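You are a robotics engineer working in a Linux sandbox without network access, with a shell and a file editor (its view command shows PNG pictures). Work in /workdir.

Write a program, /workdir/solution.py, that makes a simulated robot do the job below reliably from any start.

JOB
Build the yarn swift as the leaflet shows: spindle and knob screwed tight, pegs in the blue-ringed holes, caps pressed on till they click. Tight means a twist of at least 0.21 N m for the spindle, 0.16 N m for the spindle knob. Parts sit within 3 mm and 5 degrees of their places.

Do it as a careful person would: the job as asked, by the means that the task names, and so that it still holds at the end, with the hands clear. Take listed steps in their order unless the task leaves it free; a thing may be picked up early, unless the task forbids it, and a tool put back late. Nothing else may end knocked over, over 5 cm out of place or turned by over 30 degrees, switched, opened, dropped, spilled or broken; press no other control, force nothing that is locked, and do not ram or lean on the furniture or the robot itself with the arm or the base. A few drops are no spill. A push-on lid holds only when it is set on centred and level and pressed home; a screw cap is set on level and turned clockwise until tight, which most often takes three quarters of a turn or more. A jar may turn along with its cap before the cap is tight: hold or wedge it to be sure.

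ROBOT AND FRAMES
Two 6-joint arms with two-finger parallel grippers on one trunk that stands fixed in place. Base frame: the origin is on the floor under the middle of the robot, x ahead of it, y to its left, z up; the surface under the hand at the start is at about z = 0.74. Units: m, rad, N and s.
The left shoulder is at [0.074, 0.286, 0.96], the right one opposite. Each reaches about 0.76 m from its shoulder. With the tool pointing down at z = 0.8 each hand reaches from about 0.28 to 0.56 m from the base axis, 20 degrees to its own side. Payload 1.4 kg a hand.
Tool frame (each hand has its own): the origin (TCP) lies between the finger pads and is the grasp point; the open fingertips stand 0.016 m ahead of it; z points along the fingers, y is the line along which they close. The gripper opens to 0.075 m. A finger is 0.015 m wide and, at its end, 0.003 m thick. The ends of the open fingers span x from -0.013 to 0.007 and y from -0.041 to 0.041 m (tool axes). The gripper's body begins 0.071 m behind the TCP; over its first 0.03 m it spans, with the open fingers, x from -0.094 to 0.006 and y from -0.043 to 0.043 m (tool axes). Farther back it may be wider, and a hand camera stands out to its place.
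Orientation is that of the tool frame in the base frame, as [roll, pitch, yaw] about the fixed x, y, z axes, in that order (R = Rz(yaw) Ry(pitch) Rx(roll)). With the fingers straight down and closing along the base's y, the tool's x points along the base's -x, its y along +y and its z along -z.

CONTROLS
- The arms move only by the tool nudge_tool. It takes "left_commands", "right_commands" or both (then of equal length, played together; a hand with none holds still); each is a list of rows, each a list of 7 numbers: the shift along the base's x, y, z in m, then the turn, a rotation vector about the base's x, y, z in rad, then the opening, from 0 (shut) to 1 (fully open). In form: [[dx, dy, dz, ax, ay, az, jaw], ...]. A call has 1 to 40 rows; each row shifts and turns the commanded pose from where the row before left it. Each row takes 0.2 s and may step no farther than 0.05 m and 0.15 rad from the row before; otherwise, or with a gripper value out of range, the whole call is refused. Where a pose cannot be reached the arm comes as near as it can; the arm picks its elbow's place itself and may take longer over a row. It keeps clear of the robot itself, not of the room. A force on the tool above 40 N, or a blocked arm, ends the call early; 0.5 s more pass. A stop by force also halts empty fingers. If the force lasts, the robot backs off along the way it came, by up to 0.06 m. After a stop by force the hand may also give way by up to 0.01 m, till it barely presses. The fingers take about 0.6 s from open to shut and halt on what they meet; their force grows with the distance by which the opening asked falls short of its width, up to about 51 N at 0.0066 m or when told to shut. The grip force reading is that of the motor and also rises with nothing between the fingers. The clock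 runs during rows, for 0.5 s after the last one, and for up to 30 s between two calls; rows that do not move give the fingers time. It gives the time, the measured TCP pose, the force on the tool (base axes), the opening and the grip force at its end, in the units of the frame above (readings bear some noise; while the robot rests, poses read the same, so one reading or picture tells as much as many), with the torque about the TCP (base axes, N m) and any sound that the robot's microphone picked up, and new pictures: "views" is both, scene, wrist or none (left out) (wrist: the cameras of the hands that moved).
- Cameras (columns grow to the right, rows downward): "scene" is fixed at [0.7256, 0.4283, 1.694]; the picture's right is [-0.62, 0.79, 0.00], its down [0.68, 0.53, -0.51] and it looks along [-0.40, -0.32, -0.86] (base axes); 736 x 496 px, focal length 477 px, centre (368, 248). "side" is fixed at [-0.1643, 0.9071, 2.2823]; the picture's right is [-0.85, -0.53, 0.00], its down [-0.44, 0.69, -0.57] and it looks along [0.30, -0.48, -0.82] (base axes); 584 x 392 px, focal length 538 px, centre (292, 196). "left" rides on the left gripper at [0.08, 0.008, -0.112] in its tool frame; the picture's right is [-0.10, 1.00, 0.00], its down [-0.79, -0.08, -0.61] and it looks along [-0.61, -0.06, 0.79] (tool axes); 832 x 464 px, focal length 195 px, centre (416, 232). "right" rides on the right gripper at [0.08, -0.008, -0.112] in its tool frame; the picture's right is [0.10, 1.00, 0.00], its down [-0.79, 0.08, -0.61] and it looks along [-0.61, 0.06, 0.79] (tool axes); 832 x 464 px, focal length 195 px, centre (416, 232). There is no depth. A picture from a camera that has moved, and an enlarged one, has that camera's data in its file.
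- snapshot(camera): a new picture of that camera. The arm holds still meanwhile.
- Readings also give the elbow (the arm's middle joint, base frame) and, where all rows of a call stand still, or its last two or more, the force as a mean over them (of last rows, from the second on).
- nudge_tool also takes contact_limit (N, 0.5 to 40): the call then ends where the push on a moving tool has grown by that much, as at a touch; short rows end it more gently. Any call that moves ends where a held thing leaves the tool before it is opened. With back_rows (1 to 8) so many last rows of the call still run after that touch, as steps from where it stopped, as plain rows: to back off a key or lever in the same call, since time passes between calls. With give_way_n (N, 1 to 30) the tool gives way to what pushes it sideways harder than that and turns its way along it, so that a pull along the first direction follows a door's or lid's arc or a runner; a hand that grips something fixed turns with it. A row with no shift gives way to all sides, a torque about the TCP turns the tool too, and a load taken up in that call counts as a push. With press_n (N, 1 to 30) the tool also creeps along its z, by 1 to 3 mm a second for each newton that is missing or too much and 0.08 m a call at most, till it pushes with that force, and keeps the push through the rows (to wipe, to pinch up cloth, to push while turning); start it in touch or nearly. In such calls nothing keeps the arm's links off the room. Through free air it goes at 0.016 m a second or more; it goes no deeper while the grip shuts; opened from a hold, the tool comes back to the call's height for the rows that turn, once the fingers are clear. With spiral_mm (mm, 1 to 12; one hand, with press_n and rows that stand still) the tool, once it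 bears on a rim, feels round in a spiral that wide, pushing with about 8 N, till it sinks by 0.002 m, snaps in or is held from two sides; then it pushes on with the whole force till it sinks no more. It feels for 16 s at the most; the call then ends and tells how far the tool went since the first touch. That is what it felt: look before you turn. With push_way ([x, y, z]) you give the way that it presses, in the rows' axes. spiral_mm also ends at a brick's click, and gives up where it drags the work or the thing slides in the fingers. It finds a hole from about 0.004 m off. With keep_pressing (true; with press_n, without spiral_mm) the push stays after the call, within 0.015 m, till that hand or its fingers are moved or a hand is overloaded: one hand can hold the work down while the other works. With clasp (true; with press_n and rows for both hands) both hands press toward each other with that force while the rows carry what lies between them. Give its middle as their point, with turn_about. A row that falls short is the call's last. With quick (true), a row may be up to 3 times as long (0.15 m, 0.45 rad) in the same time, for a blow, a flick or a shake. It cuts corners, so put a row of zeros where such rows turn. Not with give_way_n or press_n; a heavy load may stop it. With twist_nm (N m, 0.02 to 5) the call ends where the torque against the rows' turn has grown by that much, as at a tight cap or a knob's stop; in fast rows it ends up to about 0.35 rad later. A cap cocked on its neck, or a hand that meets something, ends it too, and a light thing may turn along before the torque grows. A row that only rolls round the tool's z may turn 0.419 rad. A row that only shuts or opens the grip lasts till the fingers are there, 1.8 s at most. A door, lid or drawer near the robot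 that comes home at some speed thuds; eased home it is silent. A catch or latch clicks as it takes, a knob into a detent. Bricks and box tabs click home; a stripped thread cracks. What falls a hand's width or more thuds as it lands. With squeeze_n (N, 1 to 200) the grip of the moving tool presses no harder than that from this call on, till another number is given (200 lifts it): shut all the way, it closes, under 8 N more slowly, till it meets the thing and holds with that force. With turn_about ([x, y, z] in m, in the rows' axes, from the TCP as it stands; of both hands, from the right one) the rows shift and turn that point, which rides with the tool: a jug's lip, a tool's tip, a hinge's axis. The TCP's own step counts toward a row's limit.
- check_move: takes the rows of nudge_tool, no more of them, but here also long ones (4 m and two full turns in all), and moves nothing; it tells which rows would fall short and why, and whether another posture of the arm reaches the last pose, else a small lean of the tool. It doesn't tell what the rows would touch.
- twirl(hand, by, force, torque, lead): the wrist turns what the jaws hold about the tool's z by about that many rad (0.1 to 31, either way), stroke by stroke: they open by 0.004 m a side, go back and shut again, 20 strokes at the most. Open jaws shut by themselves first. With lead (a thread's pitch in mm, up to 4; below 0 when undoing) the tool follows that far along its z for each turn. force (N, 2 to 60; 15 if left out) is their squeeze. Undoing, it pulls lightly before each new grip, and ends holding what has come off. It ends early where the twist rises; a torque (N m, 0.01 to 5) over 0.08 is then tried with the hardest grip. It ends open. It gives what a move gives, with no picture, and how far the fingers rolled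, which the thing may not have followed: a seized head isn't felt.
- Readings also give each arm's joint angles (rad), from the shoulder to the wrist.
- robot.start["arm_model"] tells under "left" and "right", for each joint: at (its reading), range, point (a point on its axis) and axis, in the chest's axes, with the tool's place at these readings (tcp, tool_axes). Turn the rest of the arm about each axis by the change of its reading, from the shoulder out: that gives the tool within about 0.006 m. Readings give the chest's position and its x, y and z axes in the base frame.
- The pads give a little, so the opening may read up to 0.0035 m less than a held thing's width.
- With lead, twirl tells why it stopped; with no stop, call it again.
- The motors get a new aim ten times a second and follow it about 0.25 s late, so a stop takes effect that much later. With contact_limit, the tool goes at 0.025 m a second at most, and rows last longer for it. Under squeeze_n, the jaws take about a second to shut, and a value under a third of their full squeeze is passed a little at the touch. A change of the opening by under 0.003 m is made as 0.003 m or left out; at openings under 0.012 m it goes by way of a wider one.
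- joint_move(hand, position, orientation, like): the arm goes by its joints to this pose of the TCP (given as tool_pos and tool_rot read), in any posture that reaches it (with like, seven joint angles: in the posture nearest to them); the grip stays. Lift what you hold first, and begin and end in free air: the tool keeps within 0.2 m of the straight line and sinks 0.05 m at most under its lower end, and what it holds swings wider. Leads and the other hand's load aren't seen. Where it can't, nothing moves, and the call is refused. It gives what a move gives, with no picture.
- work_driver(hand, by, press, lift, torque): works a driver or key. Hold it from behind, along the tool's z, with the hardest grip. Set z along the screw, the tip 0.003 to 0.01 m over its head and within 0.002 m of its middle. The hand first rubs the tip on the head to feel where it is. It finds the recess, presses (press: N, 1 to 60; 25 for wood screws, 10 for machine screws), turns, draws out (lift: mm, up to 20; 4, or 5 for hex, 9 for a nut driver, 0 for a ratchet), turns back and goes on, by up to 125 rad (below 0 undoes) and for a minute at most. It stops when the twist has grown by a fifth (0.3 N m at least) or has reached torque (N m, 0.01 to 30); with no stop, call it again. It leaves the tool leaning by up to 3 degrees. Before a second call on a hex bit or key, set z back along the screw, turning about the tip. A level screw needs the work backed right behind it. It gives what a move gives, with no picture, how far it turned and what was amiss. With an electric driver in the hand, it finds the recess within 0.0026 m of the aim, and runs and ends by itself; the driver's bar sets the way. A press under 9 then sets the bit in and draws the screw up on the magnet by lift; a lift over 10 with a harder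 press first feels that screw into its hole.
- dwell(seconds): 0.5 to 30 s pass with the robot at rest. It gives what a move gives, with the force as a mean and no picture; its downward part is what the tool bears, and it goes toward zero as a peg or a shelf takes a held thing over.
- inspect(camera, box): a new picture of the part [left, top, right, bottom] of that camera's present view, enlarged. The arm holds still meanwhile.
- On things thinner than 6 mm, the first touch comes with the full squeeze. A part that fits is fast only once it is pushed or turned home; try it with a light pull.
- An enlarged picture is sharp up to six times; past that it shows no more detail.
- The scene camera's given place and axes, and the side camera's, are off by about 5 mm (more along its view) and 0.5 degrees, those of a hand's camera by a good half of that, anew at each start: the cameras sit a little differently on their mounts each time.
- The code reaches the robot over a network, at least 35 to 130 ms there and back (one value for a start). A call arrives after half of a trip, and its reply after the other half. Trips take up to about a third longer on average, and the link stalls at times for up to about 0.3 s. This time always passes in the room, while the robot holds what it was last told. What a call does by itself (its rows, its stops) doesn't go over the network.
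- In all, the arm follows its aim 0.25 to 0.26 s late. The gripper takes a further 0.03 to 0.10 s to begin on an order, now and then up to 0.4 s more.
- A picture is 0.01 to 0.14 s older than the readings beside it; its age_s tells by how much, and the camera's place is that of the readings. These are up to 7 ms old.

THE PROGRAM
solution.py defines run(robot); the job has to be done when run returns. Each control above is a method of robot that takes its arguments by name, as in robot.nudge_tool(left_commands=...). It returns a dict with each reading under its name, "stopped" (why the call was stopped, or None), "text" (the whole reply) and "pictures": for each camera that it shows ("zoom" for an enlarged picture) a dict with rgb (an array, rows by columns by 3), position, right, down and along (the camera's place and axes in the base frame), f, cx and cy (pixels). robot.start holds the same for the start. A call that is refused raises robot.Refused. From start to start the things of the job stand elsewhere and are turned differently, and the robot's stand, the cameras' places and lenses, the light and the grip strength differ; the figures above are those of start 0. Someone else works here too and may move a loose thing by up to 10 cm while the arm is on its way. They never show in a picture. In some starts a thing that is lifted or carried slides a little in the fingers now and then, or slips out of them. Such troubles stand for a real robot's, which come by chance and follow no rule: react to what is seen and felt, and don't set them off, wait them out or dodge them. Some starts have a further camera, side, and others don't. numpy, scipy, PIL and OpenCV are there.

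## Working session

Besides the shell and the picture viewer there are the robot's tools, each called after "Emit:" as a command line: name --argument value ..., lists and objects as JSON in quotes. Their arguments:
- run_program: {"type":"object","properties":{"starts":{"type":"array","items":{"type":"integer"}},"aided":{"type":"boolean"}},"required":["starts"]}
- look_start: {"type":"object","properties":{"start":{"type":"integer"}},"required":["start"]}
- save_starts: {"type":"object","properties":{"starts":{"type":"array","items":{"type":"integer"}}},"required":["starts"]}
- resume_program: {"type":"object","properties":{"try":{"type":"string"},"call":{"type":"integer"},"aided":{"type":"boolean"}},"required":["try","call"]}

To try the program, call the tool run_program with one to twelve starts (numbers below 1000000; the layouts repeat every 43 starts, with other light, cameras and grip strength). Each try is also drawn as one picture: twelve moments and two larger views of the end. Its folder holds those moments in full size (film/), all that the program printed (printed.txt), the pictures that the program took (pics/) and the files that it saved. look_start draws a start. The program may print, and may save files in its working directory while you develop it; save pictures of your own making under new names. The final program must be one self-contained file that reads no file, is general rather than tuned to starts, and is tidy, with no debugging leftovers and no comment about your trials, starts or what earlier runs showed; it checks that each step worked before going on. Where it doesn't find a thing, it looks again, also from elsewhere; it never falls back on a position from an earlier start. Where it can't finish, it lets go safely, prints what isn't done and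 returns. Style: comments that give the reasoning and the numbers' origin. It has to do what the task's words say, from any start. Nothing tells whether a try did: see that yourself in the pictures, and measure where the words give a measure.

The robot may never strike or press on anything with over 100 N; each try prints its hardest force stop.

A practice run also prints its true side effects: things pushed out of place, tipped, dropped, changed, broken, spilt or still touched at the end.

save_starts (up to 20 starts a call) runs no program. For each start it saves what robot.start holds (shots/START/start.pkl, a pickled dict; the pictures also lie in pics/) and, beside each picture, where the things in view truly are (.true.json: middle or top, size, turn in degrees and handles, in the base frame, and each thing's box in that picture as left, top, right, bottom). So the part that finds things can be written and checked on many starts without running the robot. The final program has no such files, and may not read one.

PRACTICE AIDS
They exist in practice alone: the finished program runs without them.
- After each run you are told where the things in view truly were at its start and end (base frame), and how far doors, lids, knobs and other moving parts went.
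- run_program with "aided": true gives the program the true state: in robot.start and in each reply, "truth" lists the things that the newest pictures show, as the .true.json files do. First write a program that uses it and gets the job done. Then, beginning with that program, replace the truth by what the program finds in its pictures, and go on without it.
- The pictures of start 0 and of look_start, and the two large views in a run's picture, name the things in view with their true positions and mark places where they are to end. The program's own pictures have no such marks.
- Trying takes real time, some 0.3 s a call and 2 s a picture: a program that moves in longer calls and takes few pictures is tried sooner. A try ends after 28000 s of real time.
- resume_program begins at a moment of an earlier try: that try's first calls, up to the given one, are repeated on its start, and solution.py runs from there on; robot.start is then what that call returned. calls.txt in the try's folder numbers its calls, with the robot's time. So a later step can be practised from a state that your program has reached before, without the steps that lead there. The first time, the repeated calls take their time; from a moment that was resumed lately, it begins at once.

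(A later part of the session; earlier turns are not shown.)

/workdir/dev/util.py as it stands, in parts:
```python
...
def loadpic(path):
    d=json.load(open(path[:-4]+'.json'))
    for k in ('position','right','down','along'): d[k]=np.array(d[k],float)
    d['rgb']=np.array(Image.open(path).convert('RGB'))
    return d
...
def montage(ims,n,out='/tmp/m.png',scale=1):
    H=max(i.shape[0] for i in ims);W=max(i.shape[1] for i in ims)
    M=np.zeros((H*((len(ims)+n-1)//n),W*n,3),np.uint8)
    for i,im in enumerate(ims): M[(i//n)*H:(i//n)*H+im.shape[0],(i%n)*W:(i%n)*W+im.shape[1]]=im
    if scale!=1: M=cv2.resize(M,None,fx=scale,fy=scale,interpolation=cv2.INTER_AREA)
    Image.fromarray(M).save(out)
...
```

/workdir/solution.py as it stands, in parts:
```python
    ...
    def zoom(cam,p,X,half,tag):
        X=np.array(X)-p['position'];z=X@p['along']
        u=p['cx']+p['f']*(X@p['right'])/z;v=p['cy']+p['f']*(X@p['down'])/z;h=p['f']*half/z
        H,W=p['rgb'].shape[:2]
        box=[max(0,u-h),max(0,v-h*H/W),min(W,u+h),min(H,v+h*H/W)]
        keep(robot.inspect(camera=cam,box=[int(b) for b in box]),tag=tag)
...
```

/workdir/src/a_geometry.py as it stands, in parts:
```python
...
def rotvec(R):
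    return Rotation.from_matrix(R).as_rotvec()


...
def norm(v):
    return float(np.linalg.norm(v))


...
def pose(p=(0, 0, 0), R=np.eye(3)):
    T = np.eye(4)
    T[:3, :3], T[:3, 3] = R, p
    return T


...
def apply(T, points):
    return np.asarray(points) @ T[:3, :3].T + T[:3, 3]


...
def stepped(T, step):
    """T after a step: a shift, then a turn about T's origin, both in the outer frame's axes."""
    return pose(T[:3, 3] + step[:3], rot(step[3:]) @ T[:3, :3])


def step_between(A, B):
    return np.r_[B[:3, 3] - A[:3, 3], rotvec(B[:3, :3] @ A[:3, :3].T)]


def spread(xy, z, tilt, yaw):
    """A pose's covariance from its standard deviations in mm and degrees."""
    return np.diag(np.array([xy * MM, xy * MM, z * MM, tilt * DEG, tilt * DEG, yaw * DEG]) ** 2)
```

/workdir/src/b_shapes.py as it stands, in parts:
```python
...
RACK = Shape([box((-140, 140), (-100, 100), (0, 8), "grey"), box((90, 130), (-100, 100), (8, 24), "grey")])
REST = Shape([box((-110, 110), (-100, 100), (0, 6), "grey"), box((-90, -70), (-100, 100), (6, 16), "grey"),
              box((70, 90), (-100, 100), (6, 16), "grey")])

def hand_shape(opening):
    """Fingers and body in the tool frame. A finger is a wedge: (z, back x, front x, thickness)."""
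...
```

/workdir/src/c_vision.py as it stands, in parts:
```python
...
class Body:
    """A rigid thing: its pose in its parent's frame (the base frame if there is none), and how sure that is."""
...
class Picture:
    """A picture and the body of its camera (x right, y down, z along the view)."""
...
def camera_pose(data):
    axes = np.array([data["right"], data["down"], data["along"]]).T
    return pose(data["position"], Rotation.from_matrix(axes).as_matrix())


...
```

```bash
cd /workdir; cat dev/k0.py dev/util.py; cat solution.py; python3 -c "
import pickle
d=pickle.load(open('shots/0/start.pkl','rb'))
import json
print(json.dumps(d['arm_model'],default=str)[:3000])
print(d['text'])
"; cat shots/0/pics/000_scene.true.json | head -c 2500
```

```text
import numpy as np
from scipy.spatial.transform import Rotation as Rot
def rv(v): return Rot.from_rotvec(v).as_matrix()
def lg(R): return Rot.from_matrix(R).as_rotvec()
def pose(R,p):
    T=np.eye(4);T[:3,:3]=R;T[:3,3]=p;return T
J=[0,1,3,4,5,6]
class Kin:
    def __init__(s,start,side):
        m=start['arm_model'][side]
        s.at=np.array(m['at'])[J]; s.rng=np.array(m['range'])[J]
        s.pt=np.array(m['point'])[J]+np.array(start['chest position']); s.ax=np.array(m['axis'])[J]
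        s.ax/=np.linalg.norm(s.ax,axis=1)[:,None]
        s.T0=pose(Rot.from_matrix(np.array(m['tool_axes']).T).as_matrix(),np.array(m['tcp'])+np.array(start['chest position']))
    def fk(s,q,full=False):
        T=np.eye(4);A=[];P=[]
        for i in range(6):
            A.append(T[:3,:3]@s.ax[i]);P.append(T[:3,:3]@s.pt[i]+T[:3,3])
            R=rv(s.ax[i]*(q[i]-s.at[i]));T=T@pose(R,s.pt[i]-R@s.pt[i])
        T=T@s.T0
        return (T,np.array(A),np.array(P)) if full else T
    def ik(s,T,q):
        q=np.array(q,float)
        for it in range(60):
            F,A,P=s.fk(q,True)
            e=np.r_[T[:3,3]-F[:3,3],0.2*lg(T[:3,:3]@F[:3,:3].T)]
            if np.linalg.norm(e)<1e-5: return q
            Jm=np.r_[np.cross(A,F[:3,3]-P).T,0.2*A.T]
            d=np.linalg.solve(Jm.T@Jm+1e-5*np.eye(6),Jm.T@e)
            q=np.clip(q+d*min(1,0.4/np.abs(d).max()),s.rng[:,0]+0.03,s.rng[:,1]-0.03)
        return None
DOWN=np.diag([-1.,1,-1])
class Arm:
    def __init__(s,robot,side):
        s.r=robot;s.side=side;s.k=Kin(robot.start,side);s.read(robot.start);s.cmd=s.T.copy();s.jaw=1
    def read(s,r):
        s.last=r
        s.T=pose(Rot.from_euler('xyz',r[s.side+'_tool_rot']).as_matrix(),r[s.side+'_tool_pos']);s.q=np.array(r[s.side+'_joint angles'])[J]
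    def play(s,Ts,**k):
        rows=[]
        for T in Ts:
            rows.append([*map(float,T[:3,3]-s.cmd[:3,3]),*map(float,lg(T[:3,:3]@s.cmd[:3,:3].T)),s.jaw]);s.cmd=T.copy()
        for i in range(0,len(rows),40):
            r=s.r.nudge_tool(**{s.side+'_commands':rows[i:i+40]},**k);s.read(r)
        return r
    def line(s,T,step=0.04,**k):
        d=T[:3,3]-s.cmd[:3,3];w=lg(T[:3,:3]@s.cmd[:3,:3].T)
        n=int(max(np.linalg.norm(d)/step,np.linalg.norm(w)/0.13))+1
        return s.play([pose(rv(w*(i+1)/n)@s.cmd[:3,:3],s.cmd[:3,3]+d*(i+1)/n) for i in range(n)],**k)
    def joint(s,T,**k):
        q0=s.k.ik(s.cmd,s.q)
        if q0 is None:q0=s.q
        q1=s.k.ik(T,s.q)
        if q1 is None: return None
        for n in range(1,200):
            Ts=[s.cmd]+[s.k.fk(q0+(q1-q0)*(i+1)/n) for i in range(n)]
            if all(np.linalg.norm(a[:3,3]-b[:3,3])<0.045 and np.linalg.norm(lg(a[:3,:3]@b[:3,:3].T))<0.14 for a,b in zip(Ts,Ts[1:])):break
        return s.play(Ts[1:],**k)
import json,pickle,glob,numpy as np,cv2
from PIL import Image
def loadpic(path):
    d=json.load(open(path[:-4]+'.json'))
    for k in ('position','right','down','along'): d[k]=np.array(d[k],float)
    d['rgb']=np.array(Image.open(path).convert('RGB'))
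    return d
def proj(p,X):
    X=np.asarray(X,float)-p['position']
    z=X@p['along']
    return np.stack([p['cx']+p['f']*(X@p['right'])/z,p['cy']+p['f']*(X@p['down'])/z],-1)
def ortho(p,z,x0,x1,y0,y1,res):
    xs=np.arange(x1,x0,-res);ys=np.arange(y1,y0,-res)
    X=np.stack(np.broadcast_arrays(xs[:,None],ys[None,:],z),-1)
    uv=(proj(p,X)-0.5).astype(np.float32)
    return cv2.remap(p['rgb'],uv[...,0],uv[...,1],cv2.INTER_LINEAR)
def montage(ims,n,out='/tmp/m.png',scale=1):
    H=max(i.shape[0] for i in ims);W=max(i.shape[1] for i in ims)
    M=np.zeros((H*((len(ims)+n-1)//n),W*n,3),np.uint8)
    for i,im in enumerate(ims): M[(i//n)*H:(i//n)*H+im.shape[0],(i%n)*W:(i%n)*W+im.shape[1]]=im
    if scale!=1: M=cv2.resize(M,None,fx=scale,fy=scale,interpolation=cv2.INTER_AREA)
    Image.fromarray(M).save(out)
def planeview(p,o,a,b,ha,hb,res=0.0001,grid=0.005):
    o,a,b=map(lambda v:np.array(v,float),(o,a,b))
    us=np.arange(-ha,ha,res);vs=np.arange(-hb,hb,res)
    X=o+us[None,:,None]*a+vs[:,None,None]*b
    uv=(proj(p,X)-0.5).astype(np.float32)
    im=cv2.remap(p['rgb'],uv[...,0],uv[...,1],cv2.INTER_CUBIC)
    for k in range(-100,100):
        i=int(round((k*grid+ha)/res)); j=int(round((k*grid+hb)/res))
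        c=(255,0,0) if k==0 else (255,0,255) if k%2==0 else (0,0,255)
        if 0<=i<im.shape[1]: im[::6,i]=c
        if 0<=j<im.shape[0]: im[j,::6]=c
    return im
import sys,pickle,time; sys.path.insert(0,'/workdir/dev')
from k0 import *
def run(robot):
    L=Arm(robot,'left');R=Arm(robot,'right')
    tr={t['name']:t for t in robot.start['truth']}
    log=[]
    def keep(r,**k):
        log.append(dict({a:b for a,b in r.items() if a!='text'},**k)); return r
    keep(robot.start)
    def zoom(cam,p,X,half,tag):
        X=np.array(X)-p['position'];z=X@p['along']
        u=p['cx']+p['f']*(X@p['right'])/z;v=p['cy']+p['f']*(X@p['down'])/z;h=p['f']*half/z
        H,W=p['rgb'].shape[:2]
        box=[max(0,u-h),max(0,v-h*H/W),min(W,u+h),min(H,v+h*H/W)]
        keep(robot.inspect(camera=cam,box=[int(b) for b in box]),tag=tag)
    L.joint(pose(rv([0,0,0.9])@DOWN,[0.22,0.6,0.96]))
    p=robot.start['pictures']['scene']
    for n in ('pale swift foot','dark swift foot','pale swift arm','dark swift arm','spindle','spindle knob','nylon bush','peg cap','skein peg'):
        zoom('scene',p,tr[n]['centre'],0.11,n)
    c=np.array(tr['dark swift foot']['centre'])
    zoom('scene',p,c,0.35,'bars'); zoom('scene',p,c+[0.12,0,0],0.14,'barend'); zoom('scene',p,c+[-0.12,0,0],0.14,'barend')
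    zoom('scene',p,tr['peg rack']['centre'] if 'peg rack' in tr else c-[0.04,0.67,0],0.25,'rack')
    # the left hand from several sides
    for yaw in (0,np.pi/2-0.45,-np.pi/2-0.45):
        for jaw in (1,):
            L.jaw=jaw
            r=L.joint(pose(rv([0,0,yaw])@DOWN,[0.36,0.12,0.88])); keep(r)
            zoom('scene',p,L.T[:3,3]+[0,0,0.1],0.25,'hand')
            if yaw==0:
                r=R.joint(pose(rv([0,0,np.pi/2])@rv([0,-1.0,0])@DOWN,[0.36,-0.08,0.93])); keep(r)
            keep(robot.snapshot(camera='right'),tag='handr')
            q=log[-1]['pictures']['right']; zoom('right',q,L.T[:3,3]+[0,0,0.06],0.27,'handz')
    pickle.dump(log,open('log.pkl','wb'))
{"left": {"at": [0.80652, 0.36669, 0.0, 1.45194, 1.31511, 1.57586, 0.80442], "range": [[-2.58309, 3.01942], [-1.53589, 2.05949], [0.0, 0.0], [0.03491, 3.05433], [-1.53589, 1.53589], [0.03491, 3.10669], [-2.05949, 2.05949]], "point": [[0.06, 0.3, -0.0409], [0.0738, 0.2855, 0.0], [0.0738, 0.2855, 0.0], [0.1393, 0.2172, 0.2464], [0.3139, 0.0351, 0.2445], [0.3416, 0.0062, 0.1708], [0.3146, 0.0347, 0.1352]], "axis": [[0.0, 0.0, -1.0], [0.7219, 0.692, 0.0], [0.0, 0.0, 0.0], [0.7219, 0.692, 0.0], [0.7219, 0.692, 0.0], [0.692, -0.7219, 0.0078], [-0.0091, 0.0022, 1.0]], "slides": [false, false, false, false, false, false, false], "tcp": [0.2718, 0.0345, 0.0038], "tool_axes": [[-1.0, 0.0022, -0.0091], [0.0022, 1.0, -0.0022], [0.0091, -0.0022, -1.0]]}, "right": {"at": [-0.85032, 0.05044, 0.0, 1.84377, 1.24128, 1.57673, -0.84736], "range": [[-2.58309, 3.01942], [-1.53589, 2.05949], [0.0, 0.0], [0.03491, 3.05433], [-1.53589, 1.53589], [0.03491, 3.10669], [-2.05949, 2.05949]], "point": [[0.06, -0.3, -0.0409], [0.0732, -0.315, 0.0], [0.0732, -0.315, 0.0], [0.082, -0.325, 0.2637], [0.2478, -0.5139, 0.2427], [0.2742,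 -0.544, 0.169], [0.2481, -0.5146, 0.1334]], "axis": [[0.0, 0.0, 1.0], [0.7515, 0.6598, 0.0], [0.0, 0.0, 0.0], [0.7515, 0.6598, 0.0], [0.7515, 0.6598, 0.0], [-0.6598, 0.7515, -0.0062], [-0.0003, -0.0085, -1.0]], "slides": [false, false, false, false, false, false, false], "tcp": [0.2041, -0.5156, 0.0024], "tool_axes": [[-1.0, 0.003, 0.0003], [0.003, 1.0, -0.0085], [-0.0003, -0.0085, -1.0]]}}
clock: 0.0
left_tool_pos: [0.2718, 0.0344, 0.9638]
left_tool_rot: [-3.14, 0.009, 3.14]
left_force: [-0.2, -0.5, -1.3]
left_ft_torque: [-0.01, -0.01, -0.03]
left_grip_width: 0.0749
left_grip_force: 0.1
left_joint angles: [0.806, 0.367, 0.0, 1.452, 1.316, 1.576, 0.805]
left_elbow: [0.139, 0.2172, 1.2062]
right_tool_pos: [0.2041, -0.5157, 0.9624]
right_tool_rot: [-3.133, 0.0, 3.138]
right_force: [-0.7, 0.7, 0.3]
right_ft_torque: [-0.06, 0.01, 0.01]
right_grip_width: 0.0749
right_grip_force: 0.0
right_joint angles: [-0.85, 0.051, 0.0, 1.843, 1.241, 1.576, -0.846]
right_elbow: [0.0818, -0.3251, 1.2238]
chest position: [0.0, -0.0002, 0.9599]
chest axes: [[1.0, 0.0, 0.0], [0.0, 1.0, 0.0], [0.0, 0.0, 1.0]]
{"time_s": 0.0, "things": [{"name": "pale swift foot", "centre": [0.365, -0.01, 0.759], "size": [0.28, 0.04, 0.038], "yaw": -90.0, "tilt": 0, "foot_top_z": [0.74, 0.778], "box": [261, 211, 365, 292]}, {"name": "dark swift foot", "centre": [0.37, 0.325, 0.768], "size": [0.28, 0.04, 0.024], "yaw": 0.0, "tilt": 0, "foot_top_z": [0.756, 0.78], "box": [383, 279, 477, 397]}, {"name": "nylon bush", "centre": [0.212, -0.336, 0.754], "size": [0.044, 0.044, 0.012], "yaw": 84.0, "tilt": 0, "foot_top_z": [0.748, 0.76], "box": [249, 137, 267, 152]}, {"name": "pale swift arm", "centre": [0.37, 0.397, 0.766], "size": [0.4, 0.036, 0.02], "yaw": 0.0, "tilt": 0, "foot_top_z": [0.756, 0.776], "box": [396, 279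, 520, 447]}, {"name": "dark swift arm", "centre": [0.37, 0.253, 0.766], "size": [0.4, 0.036, 0.02], "yaw": 0.0, "tilt": 0, "foot_top_z": [0.756, 0.776], "box": [336, 244, 463, 398]}, {"name": "skein peg", "centre": [0.44, -0.27, 0.808], "size": [0.016, 0.016, 0.117], "yaw": -90.0, "tilt": 0, "foot_top_z": [0.75, 0.867], "box": [193, 182, 212, 213]}, {"name": "skein peg", "centre": [0.44, -0.32, 0.808], "size": [0.016, 0.016, 0.117], "yaw": -90.0, "tilt": 0, "foot_top_z": [0.75, 0.867], "box": [178, 172, 198, 203]}, {"name": "skein peg", "centre": [0.44, -0.37, 0.808], "size": [0.016, 0.016, 0.117], "yaw": -90.0, "tilt": 0, "foot_top_z": [0.75, 0.867], "box": [164, 161, 184, 192]}, {"name": "skein peg", "centre": [0.44, -0.42, 0.808], "size": [0.016, 0.016, 0.117], "yaw": -90.0, "tilt": 0, "foot_top_z": [0.75, 0.867], "box": [149, 151, 171, 182]}, {"name": "spindle", "centre": [0.298, -0.422, 0.759], "size": [0.032, 0.032, 0.063], "yaw": -65.0, "tilt": 107, "foot_top_z": [0.735, 0.784], "box": [200, 140, 224, 153]}, {"name": "spindle knob", "centre": [0.208, -0.41, 0.759], "size": [0.036, 0.036, 0.022], "yaw": -136.0, "tilt": 0, "foot_top_z": [0.748, 0.77], "box": [231, 122, 246, 135]}, {"name": "peg cap", "centre": [0.37, -0.275, 0.758], "size": [0.03, 0.03, 0.02], "yaw": -90.0, "tilt": 0, "foot_top_z": [0.748, 0.768], "box": [223, 187, 237, 200]}, {"name": "peg cap", "centre": [0.397, -0.34, 0.758], "size": [0.03, 0.03, 0.02], "yaw": 114.0, "tilt": 0, "foot_top_z": [0.748, 0.768], "box": [199, 181, 211, 193]}, {"name": "peg cap", "centre": [0.505, -0.353, 0.75], "size": [0.03, 0.03, 0.02], "yaw": -41.0, "tilt": 0, "foot_top_z": [0.74, 0.76], "box": [160, 208, 175, 221]}, {"name": "peg cap", "centre": [0.338, -0.326, 0.758], "size": [0.03, 0.03, 0.02], "yaw": -131.0, "t
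```

View /workdir/start0/pics/000_scene.png

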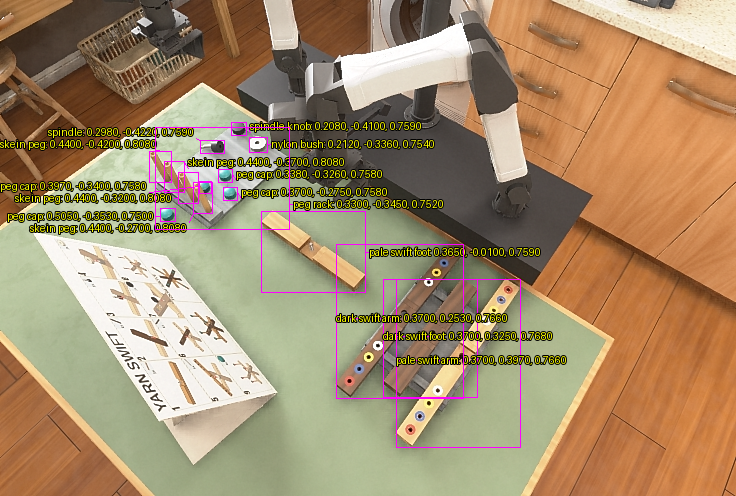

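```bash
cd /workdir; ls pics | head -30; ls runs/003_start6 runs/003_start6/pics runs/002_start0/pics runs/005_start7/pics; ls /tmp/*.png
```

```text
runs/002_start0/pics:
000_left.json
000_left.png
000_right.json
000_right.png
000_scene.json
000_scene.png
000_side.json
000_side.png
001_zoom.json
001_zoom.png
002_zoom.json
002_zoom.png
003_zoom.json
003_zoom.png
004_zoom.json
004_zoom.png
005_zoom.json
005_zoom.png
006_zoom.json
006_zoom.png
007_zoom.json
007_zoom.png
008_zoom.json
008_zoom.png
009_zoom.json
009_zoom.png
010_zoom.json
010_zoom.png

runs/003_start6:
calls.txt
film
film.png
pics
printed.txt
solution.py

runs/003_start6/pics:
000_left.json
000_left.png
000_right.json
000_right.png
000_scene.json
000_scene.png
000_side.json
000_side.png
001_zoom.json
001_zoom.png
002_zoom.json
002_zoom.png
003_zoom.json
003_zoom.png
004_zoom.json
004_zoom.png
005_zoom.json
005_zoom.png
064_right.json
064_right.png

runs/005_start7/pics:
000_left.json
000_left.png
000_right.json
000_right.png
000_scene.json
000_scene.png
000_side.json
000_side.png
002_zoom.json
002_zoom.png
003_zoom.json
003_zoom.png
004_zoom.json
004_zoom.png
005_zoom.json
005_zoom.png
006_zoom.json
006_zoom.png
007_zoom.json
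007_zoom.png
008_zoom.json
008_zoom.png
009_zoom.json
009_zoom.png
010_zoom.json
010_zoom.png
011_zoom.json
011_zoom.png
012_zoom.json
012_zoom.png
013_zoom.json
013_zoom.png
014_zoom.json
014_zoom.png
017_zoom.json
017_zoom.png
019_right.json
019_right.png
020_zoom.json
020_zoom.png
023_zoom.json
023_zoom.png
024_right.json
024_right.png
025_zoom.json
025_zoom.png
028_zoom.json
028_zoom.png
029_right.json
029_right.png
030_zoom.json
030_zoom.png
/tmp/m.png
/tmp/m2.png
```

```bash
cd /workdir; python3 -c "
import sys; sys.path.insert(0,'dev')
from util import *
ims=[loadpic(f)['rgb'] for f in sorted(glob.glob('runs/002_start0/pics/*zoom.png'))]+[loadpic(f)['rgb'] for f in sorted(glob.glob('runs/003_start6/pics/*zoom.png'))]
print([i.shape for i in ims])
montage(ims,4,scale=0.45)
"
```

```text
[(496, 736, 3), (496, 736, 3), (496, 736, 3), (496, 736, 3), (496, 736, 3), (496, 736, 3), (496, 736, 3), (464, 832, 3), (464, 832, 3), (464, 832, 3), (496, 736, 3), (496, 736, 3), (496, 736, 3), (496, 736, 3), (496, 736, 3)]
```

View /tmp/m.png

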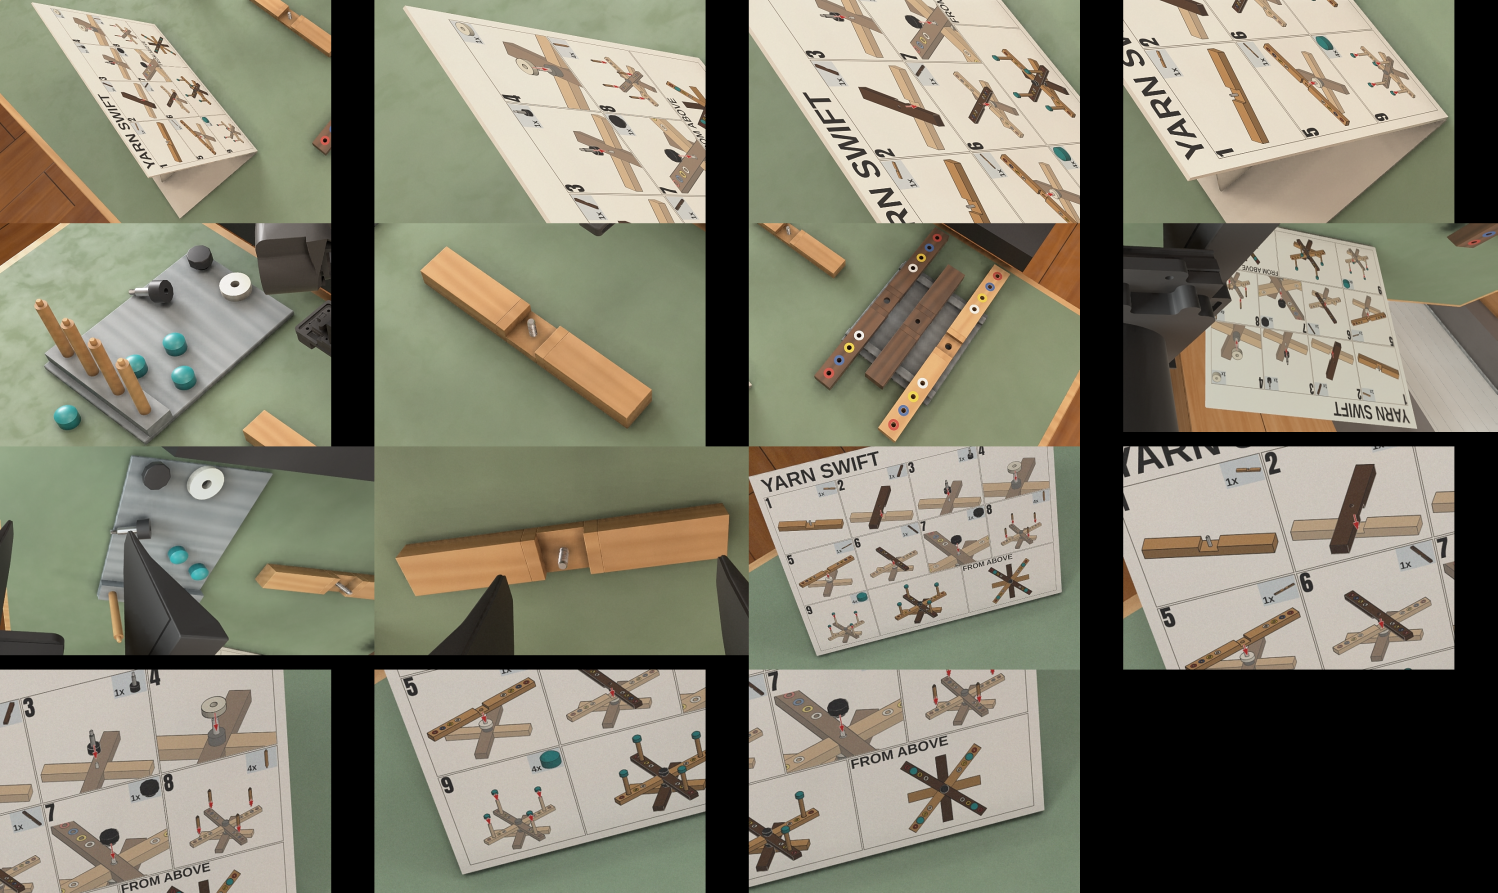

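```bash
cd /workdir; cat > src/d_kinematics.py <<'EOF'


# ---------------------------------------------------------------- kinematics
# Lengths (m) and ranges are those of robot.start["arm_model"]. The joints, from the shoulder out:
# swing about z, three bends in the arm's plane, a sideways tilt, and the roll.

SHOULDER = np.array([0.02, 0, 0])
LINKS = np.array([0.264, 0.2523, 0.074])
ELBOW_KINK = 0.2403
WRIST_TO_TCP = np.array([0.0443, 0, 0.1667])
LOWEST = np.array([-2.58, -1.535, 0.035, -1.535, -1.535, -2.059])
HIGHEST = np.array([2.58, 2.059, 3.054, 1.535, 1.535, 2.059])
DOWN = np.diag([-1.0, 1.0, -1.0])


def skeleton(q):
    """Shoulder, elbow, wrist bend and wrist, in the frame of the arm's foot."""
    leans = np.array([q[1], q[1] + q[2] - ELBOW_KINK, q[1] + q[2] + q[3]])
    links = LINKS[:, None] * np.c_[np.sin(leans), np.zeros(3), np.cos(leans)]
    return np.cumsum(np.vstack([SHOULDER, links]), 0) @ rot(Z * q[0]).T


def forward(q):
    R = rot(Z * q[0]) @ rot(Y * (q[1] + q[2] + q[3])) @ rot(X * q[4]) @ rot(Z * q[5])
    return pose(skeleton(q)[-1] + R @ WRIST_TO_TCP, R)


def inverse(T):
    """The elbow-up joint angles for a TCP pose; a pose too far away gives a straight arm."""
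    wrist = T[:3, 3] - T[:3, :3] @ WRIST_TO_TCP
    heading = np.arctan2(wrist[1], wrist[0])
    M = rot(-Z * heading) @ T[:3, :3]
    pitch = np.arctan2(M[0, 2], M[2, 2]) % (2 * np.pi)
    out = np.hypot(*wrist[:2]) - SHOULDER[0] - LINKS[2] * np.sin(pitch)
    up = wrist[2] - LINKS[2] * np.cos(pitch)
    bend = np.arccos(np.clip((out ** 2 + up ** 2 - LINKS[0] ** 2 - LINKS[1] ** 2) / (2 * LINKS[0] * LINKS[1]), -1, 1))
    lean = np.arctan2(out, up) - np.arctan2(LINKS[1] * np.sin(bend), LINKS[0] + LINKS[1] * np.cos(bend))
    elbow = bend + ELBOW_KINK
    return np.array([heading, lean, elbow, pitch - lean - elbow, -np.arcsin(np.clip(M[1, 2], -1, 1)),
                     np.arctan2(M[1, 0], M[1, 1])])


def slack(q):
    """How far (rad) the joints are from their limits and the elbow from straight, where it lifts badly."""
    return min((q - LOWEST).min(), (HIGHEST - q).min(), q[2] - ELBOW_KINK - 0.35)
EOF
cat > /tmp/t.py <<'EOF'
import sys; sys.path.insert(0,'/workdir/dev')
from lib import *
np.set_printoptions(precision=4,suppress=True,linewidth=150)
for s in range(0,20,2):
    d=pickle.load(open(f'/workdir/shots/{s}/start.pkl','rb'))
    C=pose(d['chest position'],np.array(d['chest axes']).T)
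    for side,sg in (('left',1),('right',-1)):
        B=C@pose([0.06,0.3*sg,0])
        T=pose(d[side+'_tool_pos'],Rotation.from_euler('xyz',d[side+'_tool_rot']).as_matrix())
        q=inverse(inv(B)@T); r=np.array(d[side+'_joint angles'])[[0,1,3,4,5,6]]
        cam=inv(T)@camera_pose(d['pictures'][side])
        print(s,side,d['chest position'],rotvec(C[:3,:3]),q,(np.abs(q)-np.abs(r-[0,0,0,0,np.pi/2,0]))/DEG, cam[:3,3], rotvec(cam[:3,:3]))
EOF
python3 /tmp/t.py
```

```text
0 left [0.0, -0.0002, 0.9599] [0. 0. 0.] [-0.8058  0.3672  1.4494  1.3175 -0.0054 -0.8042] [-0.0117  0.0141 -0.1475  0.0877  0.01   -0.0472] [ 0.0795  0.0078 -0.1122] [-0.4955 -0.5479  1.6035]
0 right [0.0, -0.0002, 0.9599] [0. 0. 0.] [-0.8494  0.0506  1.8418  1.2428  0.0057 -0.8459] [-0.0319 -0.0247 -0.0715  0.1055  0.0283 -0.0075] [ 0.0793 -0.0077 -0.112 ] [-0.5328 -0.4833  1.4159]
2 left [-0.0, 0.0001, 0.9599] [0. 0. 0.] [ 0.3216  0.1162  1.7815  1.2406 -0.0101  0.315 ] [-0.0795  0.069  -0.142   0.0908  0.0497 -0.1698] [ 0.0801  0.0084 -0.112 ] [-0.4956 -0.5473  1.6015]
2 right [-0.0, 0.0001, 0.9599] [0. 0. 0.] [-0.854   0.0714  1.818   1.2459  0.0029 -0.8484] [ 0.0548 -0.0346 -0.1124  0.1083 -0.0198  0.021 ] [ 0.0801 -0.0074 -0.1119] [-0.5322 -0.4821  1.4148]
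4 left [0.0002, -0.0002, 0.9598] [0. 0. 0.] [ 0.2786  0.1153  1.7648  1.264  -0.0096  0.2751] [ 0.0363  0.0153 -0.1855  0.117  -0.033  -0.0544] [ 0.0802  0.0081 -0.1118] [-0.4955 -0.5463  1.6035]
4 right [0.0002, -0.0002, 0.9598] [0. 0. 0.] [-0.8902  0.031   1.8528  1.2429  0.0096 -0.8866] [-0.1047  0.0002 -0.1281  0.1104 -0.0363 -0.0783] [ 0.0805 -0.0085 -0.1118] [-0.5336 -0.4836  1.4158]
6 left [0.0001, -0.0, 0.9602] [0. 0. 0.] [ 0.4472  0.098   1.7974  1.2426 -0.0122  0.4437] [ 0.0134 -0.0002 -0.0934  0.0933  0.0016  0.0388] [ 0.0801  0.0076 -0.1122] [-0.4967 -0.5468  1.6021]
6 right [0.0001, -0.0, 0.9602] [0. 0. 0.] [-0.7107  0.0704  1.5552  1.5074  0.0132 -0.7052] [ 0.0418  0.0232  0.009   0.0829  0.0554 -0.1026] [ 0.0792 -0.0082 -0.1117] [-0.5335 -0.4824  1.4144]
8 left [-0.0001, -0.0001, 0.96] [0. 0. 0.] [-0.3172  0.2843  1.5589  1.2929 -0.0056 -0.3166] [-0.0443  0.0743 -0.1773  0.0491  0.0223 -0.0784] [ 0.0803  0.0079 -0.1121] [-0.4966 -0.5482  1.6003]
8 right [-0.0001, -0.0001, 0.96] [0. 0. 0.] [-0.472   0.097   1.6145  1.4307  0.0099 -0.4704] [-0.0568  0.0548 -0.2034  0.1002 -0.0159 -0.0324] [ 0.0804 -0.0084 -0.1118] [-0.5335 -0.485   1.4145]
10 left [-0.0, 0.0001, 0.9599] [0. 0. 0.] [-0.7809  0.3151  1.5174  1.3031 -0.0067 -0.7773] [ 0.0528  0.065  -0.0344  0.0606 -0.0269  0.0178] [ 0.0795  0.0078 -0.1126] [-0.497  -0.5486  1.6018]
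10 right [-0.0, 0.0001, 0.9599] [0. 0. 0.] [ 0.2922  0.2489  1.6043  1.283  -0.0074  0.2907] [-0.0434  0.0535 -0.1526  0.2283  0.033  -0.0197] [ 0.0797 -0.0075 -0.1119] [-0.5353 -0.485   1.4156]
12 left [0.0001, 0.0001, 0.9601] [0. 0. 0.] [-0.7789  0.3133  1.4295  1.3893  0.0069 -0.7774] [ 0.0538  0.0733 -0.0859  0.072   0.0037  0.021 ] [ 0.0799  0.0077 -0.1121] [-0.4962 -0.5475  1.6012]
12 right [0.0001, 0.0001, 0.9601] [0. 0. 0.] [-0.7737  0.0581  1.7155  1.3635  0.0104 -0.7721] [-0.0748  0.0073 -0.2019  0.1412  0.0101 -0.0489] [ 0.0794 -0.008  -0.1117] [-0.5341 -0.4836  1.4149]
14 left [0.0, 0.0, 0.9598] [0. 0. 0.] [-0.8415  0.4396  1.3465  1.3496 -0.0041 -0.8379] [ 0.0314  0.0912 -0.2569  0.15   -0.0611 -0.1181] [ 0.0801  0.0077 -0.1119] [-0.4962 -0.5476  1.6018]
14 right [0.0, 0.0, 0.9598] [0. 0. 0.] [-0.9288  0.0358  1.6783  1.4208  0.0088 -0.9272] [-0.0691  0.0477 -0.1545  0.1022 -0.0256 -0.1005] [ 0.0799 -0.0085 -0.1118] [-0.533  -0.4844  1.4166]
16 left [-0.0001, -0.0001, 0.9601] [0. 0. 0.] [ 0.456   0.0977  1.6291  1.4102 -0.0095  0.4524] [-0.0027  0.0973 -0.1675  0.1253 -0.0388 -0.0927] [ 0.0798  0.0079 -0.1124] [-0.4958 -0.546   1.6034]
16 right [-0.0001, -0.0001, 0.9601] [0. 0. 0.] [-0.699   0.0829  1.5521  1.4991  0.0089 -0.6955] [-0.0561  0.0515 -0.0501  0.1226 -0.0174  0.0264] [ 0.0791 -0.0075 -0.1118] [-0.5326 -0.4823  1.4171]
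18 left [0.0002, 0.0001, 0.9601] [0. 0. 0.] [ 0.4565  0.0987  1.618   1.4221 -0.0104  0.4529] [-0.0284  0.0383 -0.1139  0.0615  0.0685 -0.0609] [ 0.0804  0.0079 -0.1119] [-0.4968 -0.5492  1.6011]
18 right [0.0002, 0.0001, 0.9601] [0. 0. 0.] [-0.7072  0.0862  1.6718  1.3795  0.0078 -0.7056] [ 0.0101  0.0107 -0.124   0.0298  0.0363  0.0349] [ 0.0807 -0.0077 -0.1121] [-0.5342 -0.4853  1.4159]
```

```bash
cd /workdir; cat > src/e_arm.py <<'EOF'


# ---------------------------------------------------------------- an arm, and where it truly is

# The ways in which an arm differs from its readings, as slices of one error vector: each joint's
# zero, the pose of the arm's foot, the camera on its mount, each joint's backlash, and what is left
# over at one resting place. A Kalman filter learns them from every picture of the hand's camera.
ZEROS, FOOT, MOUNT, BACKLASH, PASSING = (slice(i, i + 6) for i in range(0, 30, 6))
ERROR_SPREAD = np.r_[np.array([1.5, 1.5, 1.5, 3, 2, 3]) * DEG, [10 * MM] * 3, [1 * DEG] * 3,
                     [1.5 * MM] * 3, [0.3 * DEG] * 3, [0.1 * DEG] * 6, [0.07 * DEG] * 6]
FULL_OPENING = 0.075
FRICTION = np.array([0.0, 0.0, 0.0, 0.0, 0.0, 0.0]) * DEG


class Arm:
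    def __init__(self, robot, side):
        self.robot, self.side = robot, side
        start = robot.start
        chest = pose(start["chest position"], np.array(start["chest axes"]).T)
        self.foot = chest @ pose([0.06, 0.3 if side == "left" else -0.3, 0])
        self.error, self.doubt = np.zeros(30), np.diag(ERROR_SPREAD ** 2)
        self.q = self.read_joints(start)
        self.mount = inv(self.foot @ forward(self.q)) @ camera_pose(start["pictures"][side])
        self.aim, self.way, self.opening = self.q.copy(), np.zeros(6), FULL_OPENING
        self.camera = Body(side + " camera")
        self.hand = Body(side + " hand", parent=self.camera)
        self.cast, self.held = (0, 0), None
        self.take_in(start)

    # ---- readings

    def read_joints(self, reply):
        turn = Rotation.from_euler("xyz", reply[self.side + "_tool_rot"]).as_matrix()
        return inverse(inv(self.foot) @ pose(reply[self.side + "_tool_pos"], turn))

    def take_in(self, reply):
        q = self.read_joints(reply)
        moved, self.q, self.reply = q - self.q, q, reply
        self.way = np.clip(self.way + moved / (0.15 * DEG), -1, 1)
        keep = np.ones(30)
        keep[PASSING] = np.exp(-np.abs(moved) / (1.5 * DEG))
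        self.error *= keep
        self.doubt = self.doubt * np.outer(keep, keep) + np.diag((1 - keep ** 2) * ERROR_SPREAD ** 2)
        self.doubt[ZEROS, ZEROS] += np.eye(6) * (0.05 * DEG) ** 2 * norm(moved)
        self.width = reply[self.side + "_grip_width"]
        self.hand.shape = hand_shape(self.width)
        self.place_bodies()

    def true_tcp(self, q, error=None):
        error = self.error if error is None else error
        return stepped(self.foot, error[FOOT]) @ forward(q + error[ZEROS] - error[BACKLASH] * self.way + error[PASSING])

    def true_camera(self, error):
        return self.true_tcp(self.q, error) @ stepped(self.mount, error[MOUNT])

    def place_bodies(self):
        T = self.true_camera(self.error)
        self.rates = np.array([step_between(T, self.true_camera(self.error + 1e-5 * e)) for e in np.eye(30)]).T / 1e-5
        self.camera.put(T, self.rates @ self.doubt @ self.rates.T + spread(0.1, 0.1, 0.02, 0.02))
        self.hand.put(self.true_tcp(self.q))
        self.expected = T, self.camera.cov

    def learn(self):
        """Take over what a fit has made of the camera's pose."""
        T, cov = self.expected
        gain = self.doubt @ self.rates.T @ np.linalg.inv(cov)
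        self.error = self.error + gain @ step_between(T, self.camera.T)
        self.doubt = self.doubt - gain @ (cov - self.camera.cov) @ gain.T
        self.place_bodies()

    def joints_for(self, T):
        """The readings at which the TCP is truly at T."""
        error = self.error
        return inverse(inv(stepped(self.foot, error[FOOT])) @ T) - error[ZEROS] + error[BACKLASH] * self.way - error[PASSING]

    # ---- moving

    def rows(self, aims):
        """The rows that take the commanded pose through these joint angles."""
        poses = [self.foot @ forward(q) for q in [self.aim, *aims]]
        self.aim = aims[-1]
        return [[*map(float, step_between(a, b)), self.opening / FULL_OPENING] for a, b in zip(poses, poses[1:])]

    def send(self, rows, **options):
        for first in range(0, len(rows), 40):
            self.take_in(self.robot.nudge_tool(**{self.side + "_commands": rows[first:first + 40]}, **options))
            if self.reply["stopped"]:
                break
        return self.reply

    def run(self, path, pace=1.0, **options):
        """Take the aim through a path of joint angles, in rows of up to 0.04 m and 0.13 rad at full pace."""
        aims = [self.aim]
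        for q in path:
            start = aims[-1]
            poses = [forward(start + (q - start) * share) for share in np.linspace(0, 1, 7)]
            steps = [step_between(a, b) for a, b in zip(poses, poses[1:])]
            count = int(6 * max(max(norm(step[:3]) / 0.04, norm(step[3:]) / 0.13) for step in steps) / pace) + 1
            aims += [start + (q - start) * (i + 1) / count for i in range(count)]
        return self.send(self.rows(aims[1:]), **options)

    def picture(self, box=None):
        if box is None:
            return Picture(self.robot.snapshot(camera=self.side)["pictures"][self.side], self.camera, self.cast)
        return Picture(self.robot.inspect(camera=self.side, box=box)["pictures"]["zoom"], self.camera, self.cast)
EOF
sed -i 's/box((-90, -70), (-100, 100), (6, 16)/box((-98, -82), (-100, 100), (6, 16)/; s/box((70, 90), (-100, 100), (6, 16)/box((82, 98), (-100, 100), (6, 16)/' src/b_shapes.py
cat > solution.py <<'EOF'
import sys; sys.path.insert(0,'/workdir/dev')
from lib import *
def run(robot):
    arms=[Arm(robot,'left'),Arm(robot,'right')]
    rng=np.random.default_rng(1); log=[]
    for arm,sg in zip(arms,(1,-1)):
        def rec(tag):
            r=arm.reply; log.append(dict(side=arm.side,tag=tag,aim=arm.aim.copy(),q=arm.q.copy(),j=r[arm.side+'_joint angles'],f=r[arm.side+'_force'],t=r[arm.side+'_ft_torque'],clock=r['clock'],st=r['stopped']))
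        n=0
        while n<14:
            T=pose([rng.uniform(.25,.45),sg*rng.uniform(0.1,.45),rng.uniform(.92,.98)],rot(Z*rng.uniform(-1.5,1.5))@rot(Y*rng.uniform(-.5,.2))@DOWN)
            q=arm.joints_for(T)
            if slack(q)<0.1 or apply(T,[[.1,0,-.11],[-.094,0,-.07]])[:,2].min()<.92: continue
            n+=1
            arm.run([q]); rec('far')
            arm.send(arm.rows([arm.aim])); rec('wait')
            if n%2:
                # small steps one way, then back
                s=rng.choice([-1,1],6)*0.25*DEG*np.array([1,1,1,3,3,3])
                for k in [1]*6+[-1]*7:
                    arm.run([arm.aim+k*s]); rec('small')
            else:
                for k in range(4):
                    arm.run([arm.aim+rng.choice([-1,1],6)*2.5*DEG*np.array([1,1,1,2,2,2])],pace=0.25); rec('mid')
        arm.run([arm.joints_for(pose([.2,sg*.55,.96],rot(Z*sg)@DOWN))])
    pickle.dump(log,open('log.pkl','wb'))
EOF
```

```text
(no output)
```

Emit:
run_program --starts '[0,1]' --aided true

```text
start 0: the program ran to its end; ended at 336 s after 296 calls; force stops 0; side effects: none; picture: runs/006_start0/film.png
truly, at the start (base frame, m): pale swift foot middle [0.365, -0.01, 0.759], turned -90.0 degrees; dark swift foot middle [0.37, 0.325, 0.768], turned 0.0 degrees; nylon bush middle [0.212, -0.336, 0.754], turned 84.0 degrees; pale swift arm middle [0.37, 0.397, 0.766], turned 0.0 degrees; dark swift arm middle [0.37, 0.253, 0.766], turned 0.0 degrees; skein peg middle [0.44, -0.27, 0.808], turned -90.0 degrees; skein peg middle [0.44, -0.32, 0.808], turned -90.0 degrees; skein peg middle [0.44, -0.37, 0.808], turned -90.0 degrees; skein peg middle [0.44, -0.42, 0.808], turned -90.0 degrees; spindle middle [0.298, -0.422, 0.759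], turned -65.0 degrees; spindle knob middle [0.208, -0.41, 0.759], turned -136.0 degrees; peg cap middle [0.37, -0.275, 0.758], turned -90.0 degrees; peg cap middle [0.397, -0.34, 0.758], turned 114.0 degrees; peg cap middle [0.505, -0.353, 0.75], turned -41.0 degrees; peg cap middle [0.338, -0.326, 0.758], turned -131.0 degrees; peg rack middle [0.33, -0.345, 0.752], turned -90.0 degrees
truly, at the end (base frame, m): pale swift foot middle [0.365, -0.01, 0.759], turned -90.0 degrees; dark swift foot middle [0.37, 0.325, 0.768], turned 0.0 degrees; nylon bush middle [0.212, -0.336, 0.754], turned 84.0 degrees; pale swift arm middle [0.37, 0.397, 0.766], turned 0.0 degrees; dark swift arm middle [0.37, 0.253, 0.766], turned 0.0 degrees; skein peg middle [0.44, -0.27, 0.808], turned -90.0 degrees; skein peg middle [0.44, -0.32, 0.808], turned -90.0 degrees; skein peg middle [0.44, -0.37, 0.808], turned -90.0 degrees; skein peg middle [0.44, -0.42, 0.808], turned -90.0 degrees; spindle middle [0.298, -0.422, 0.759], turned -65.0 degrees; spindle knob middle [0.208, -0.41, 0.759], turned -136.0 degrees; peg cap middle [0.37, -0.275, 0.758], turned -90.0 degrees; peg cap middle [0.397, -0.34, 0.758], turned 114.0 degrees; peg cap middle [0.505, -0.353, 0.75], turned -41.0 degrees; peg cap middle [0.338, -0.326, 0.758], turned -131.0 degrees; bar rest middle [0.37, 0.325, 0.748], turned -90.0 degrees

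start 1: the program ran to its end; ended at 361 s after 296 calls; force stops 0; side effects: none; picture: runs/006_start1/film.png
truly, at the start (base frame, m): pale swift foot middle [0.515, 0.04, 0.759], turned -90.0 degrees; dark swift foot middle [0.52, 0.375, 0.768], turned 0.0 degrees; nylon bush middle [0.372, -0.186, 0.752], turned 0.0 degrees; pale swift arm middle [0.52, 0.447, 0.766], turned 0.0 degrees; dark swift arm middle [0.52, 0.303, 0.766], turned 0.0 degrees; skein peg middle [0.59, -0.22, 0.808], turned -90.0 degrees; skein peg middle [0.59, -0.27, 0.808], turned -90.0 degrees; skein peg middle [0.59, -0.32, 0.808], turned -90.0 degrees; skein peg middle [0.59, -0.37, 0.808], turned -90.0 degrees; spindle middle [0.444, -0.422, 0.752], turned 100.0 degrees; spindle knob middle [0.375, -0.443, 0.751], turned -171.0 degrees; peg cap middle [0.465, -0.278, 0.758], turned 30.0 degrees; peg cap middle [0.538, -0.284, 0.758], turned -61.0 degrees; peg cap middle [0.543, -0.406, 0.755], turned 133.0 degrees; peg cap middle [0.397, -0.271, 0.758], turned -2.0 degrees; peg rack middle [0.48, -0.295, 0.752], turned -90.0 degrees
truly, at the end (base frame, m): pale swift foot middle [0.515, 0.04, 0.759], turned -90.0 degrees; dark swift foot middle [0.52, 0.375, 0.768], turned 0.0 degrees; nylon bush middle [0.372, -0.186, 0.752], turned 0.0 degrees; pale swift arm middle [0.52, 0.447, 0.766], turned 0.0 degrees; dark swift arm middle [0.52, 0.303, 0.766], turned 0.0 degrees; skein peg middle [0.59, -0.22, 0.808], turned -90.0 degrees; skein peg middle [0.59, -0.27, 0.808], turned -90.0 degrees; skein peg middle [0.59, -0.32, 0.808], turned -90.0 degrees; skein peg middle [0.59, -0.37, 0.808], turned -90.0 degrees; spindle middle [0.444, -0.422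, 0.752], turned 100.0 degrees; spindle knob middle [0.375, -0.443, 0.751], turned -171.0 degrees; peg cap middle [0.465, -0.278, 0.758], turned 30.0 degrees; peg cap middle [0.538, -0.284, 0.758], turned -61.0 degrees; peg cap middle [0.543, -0.406, 0.755], turned 133.0 degrees; peg cap middle [0.397, -0.271, 0.758], turned -2.0 degrees; bar rest middle [0.52, 0.375, 0.748], turned -90.0 degrees
```

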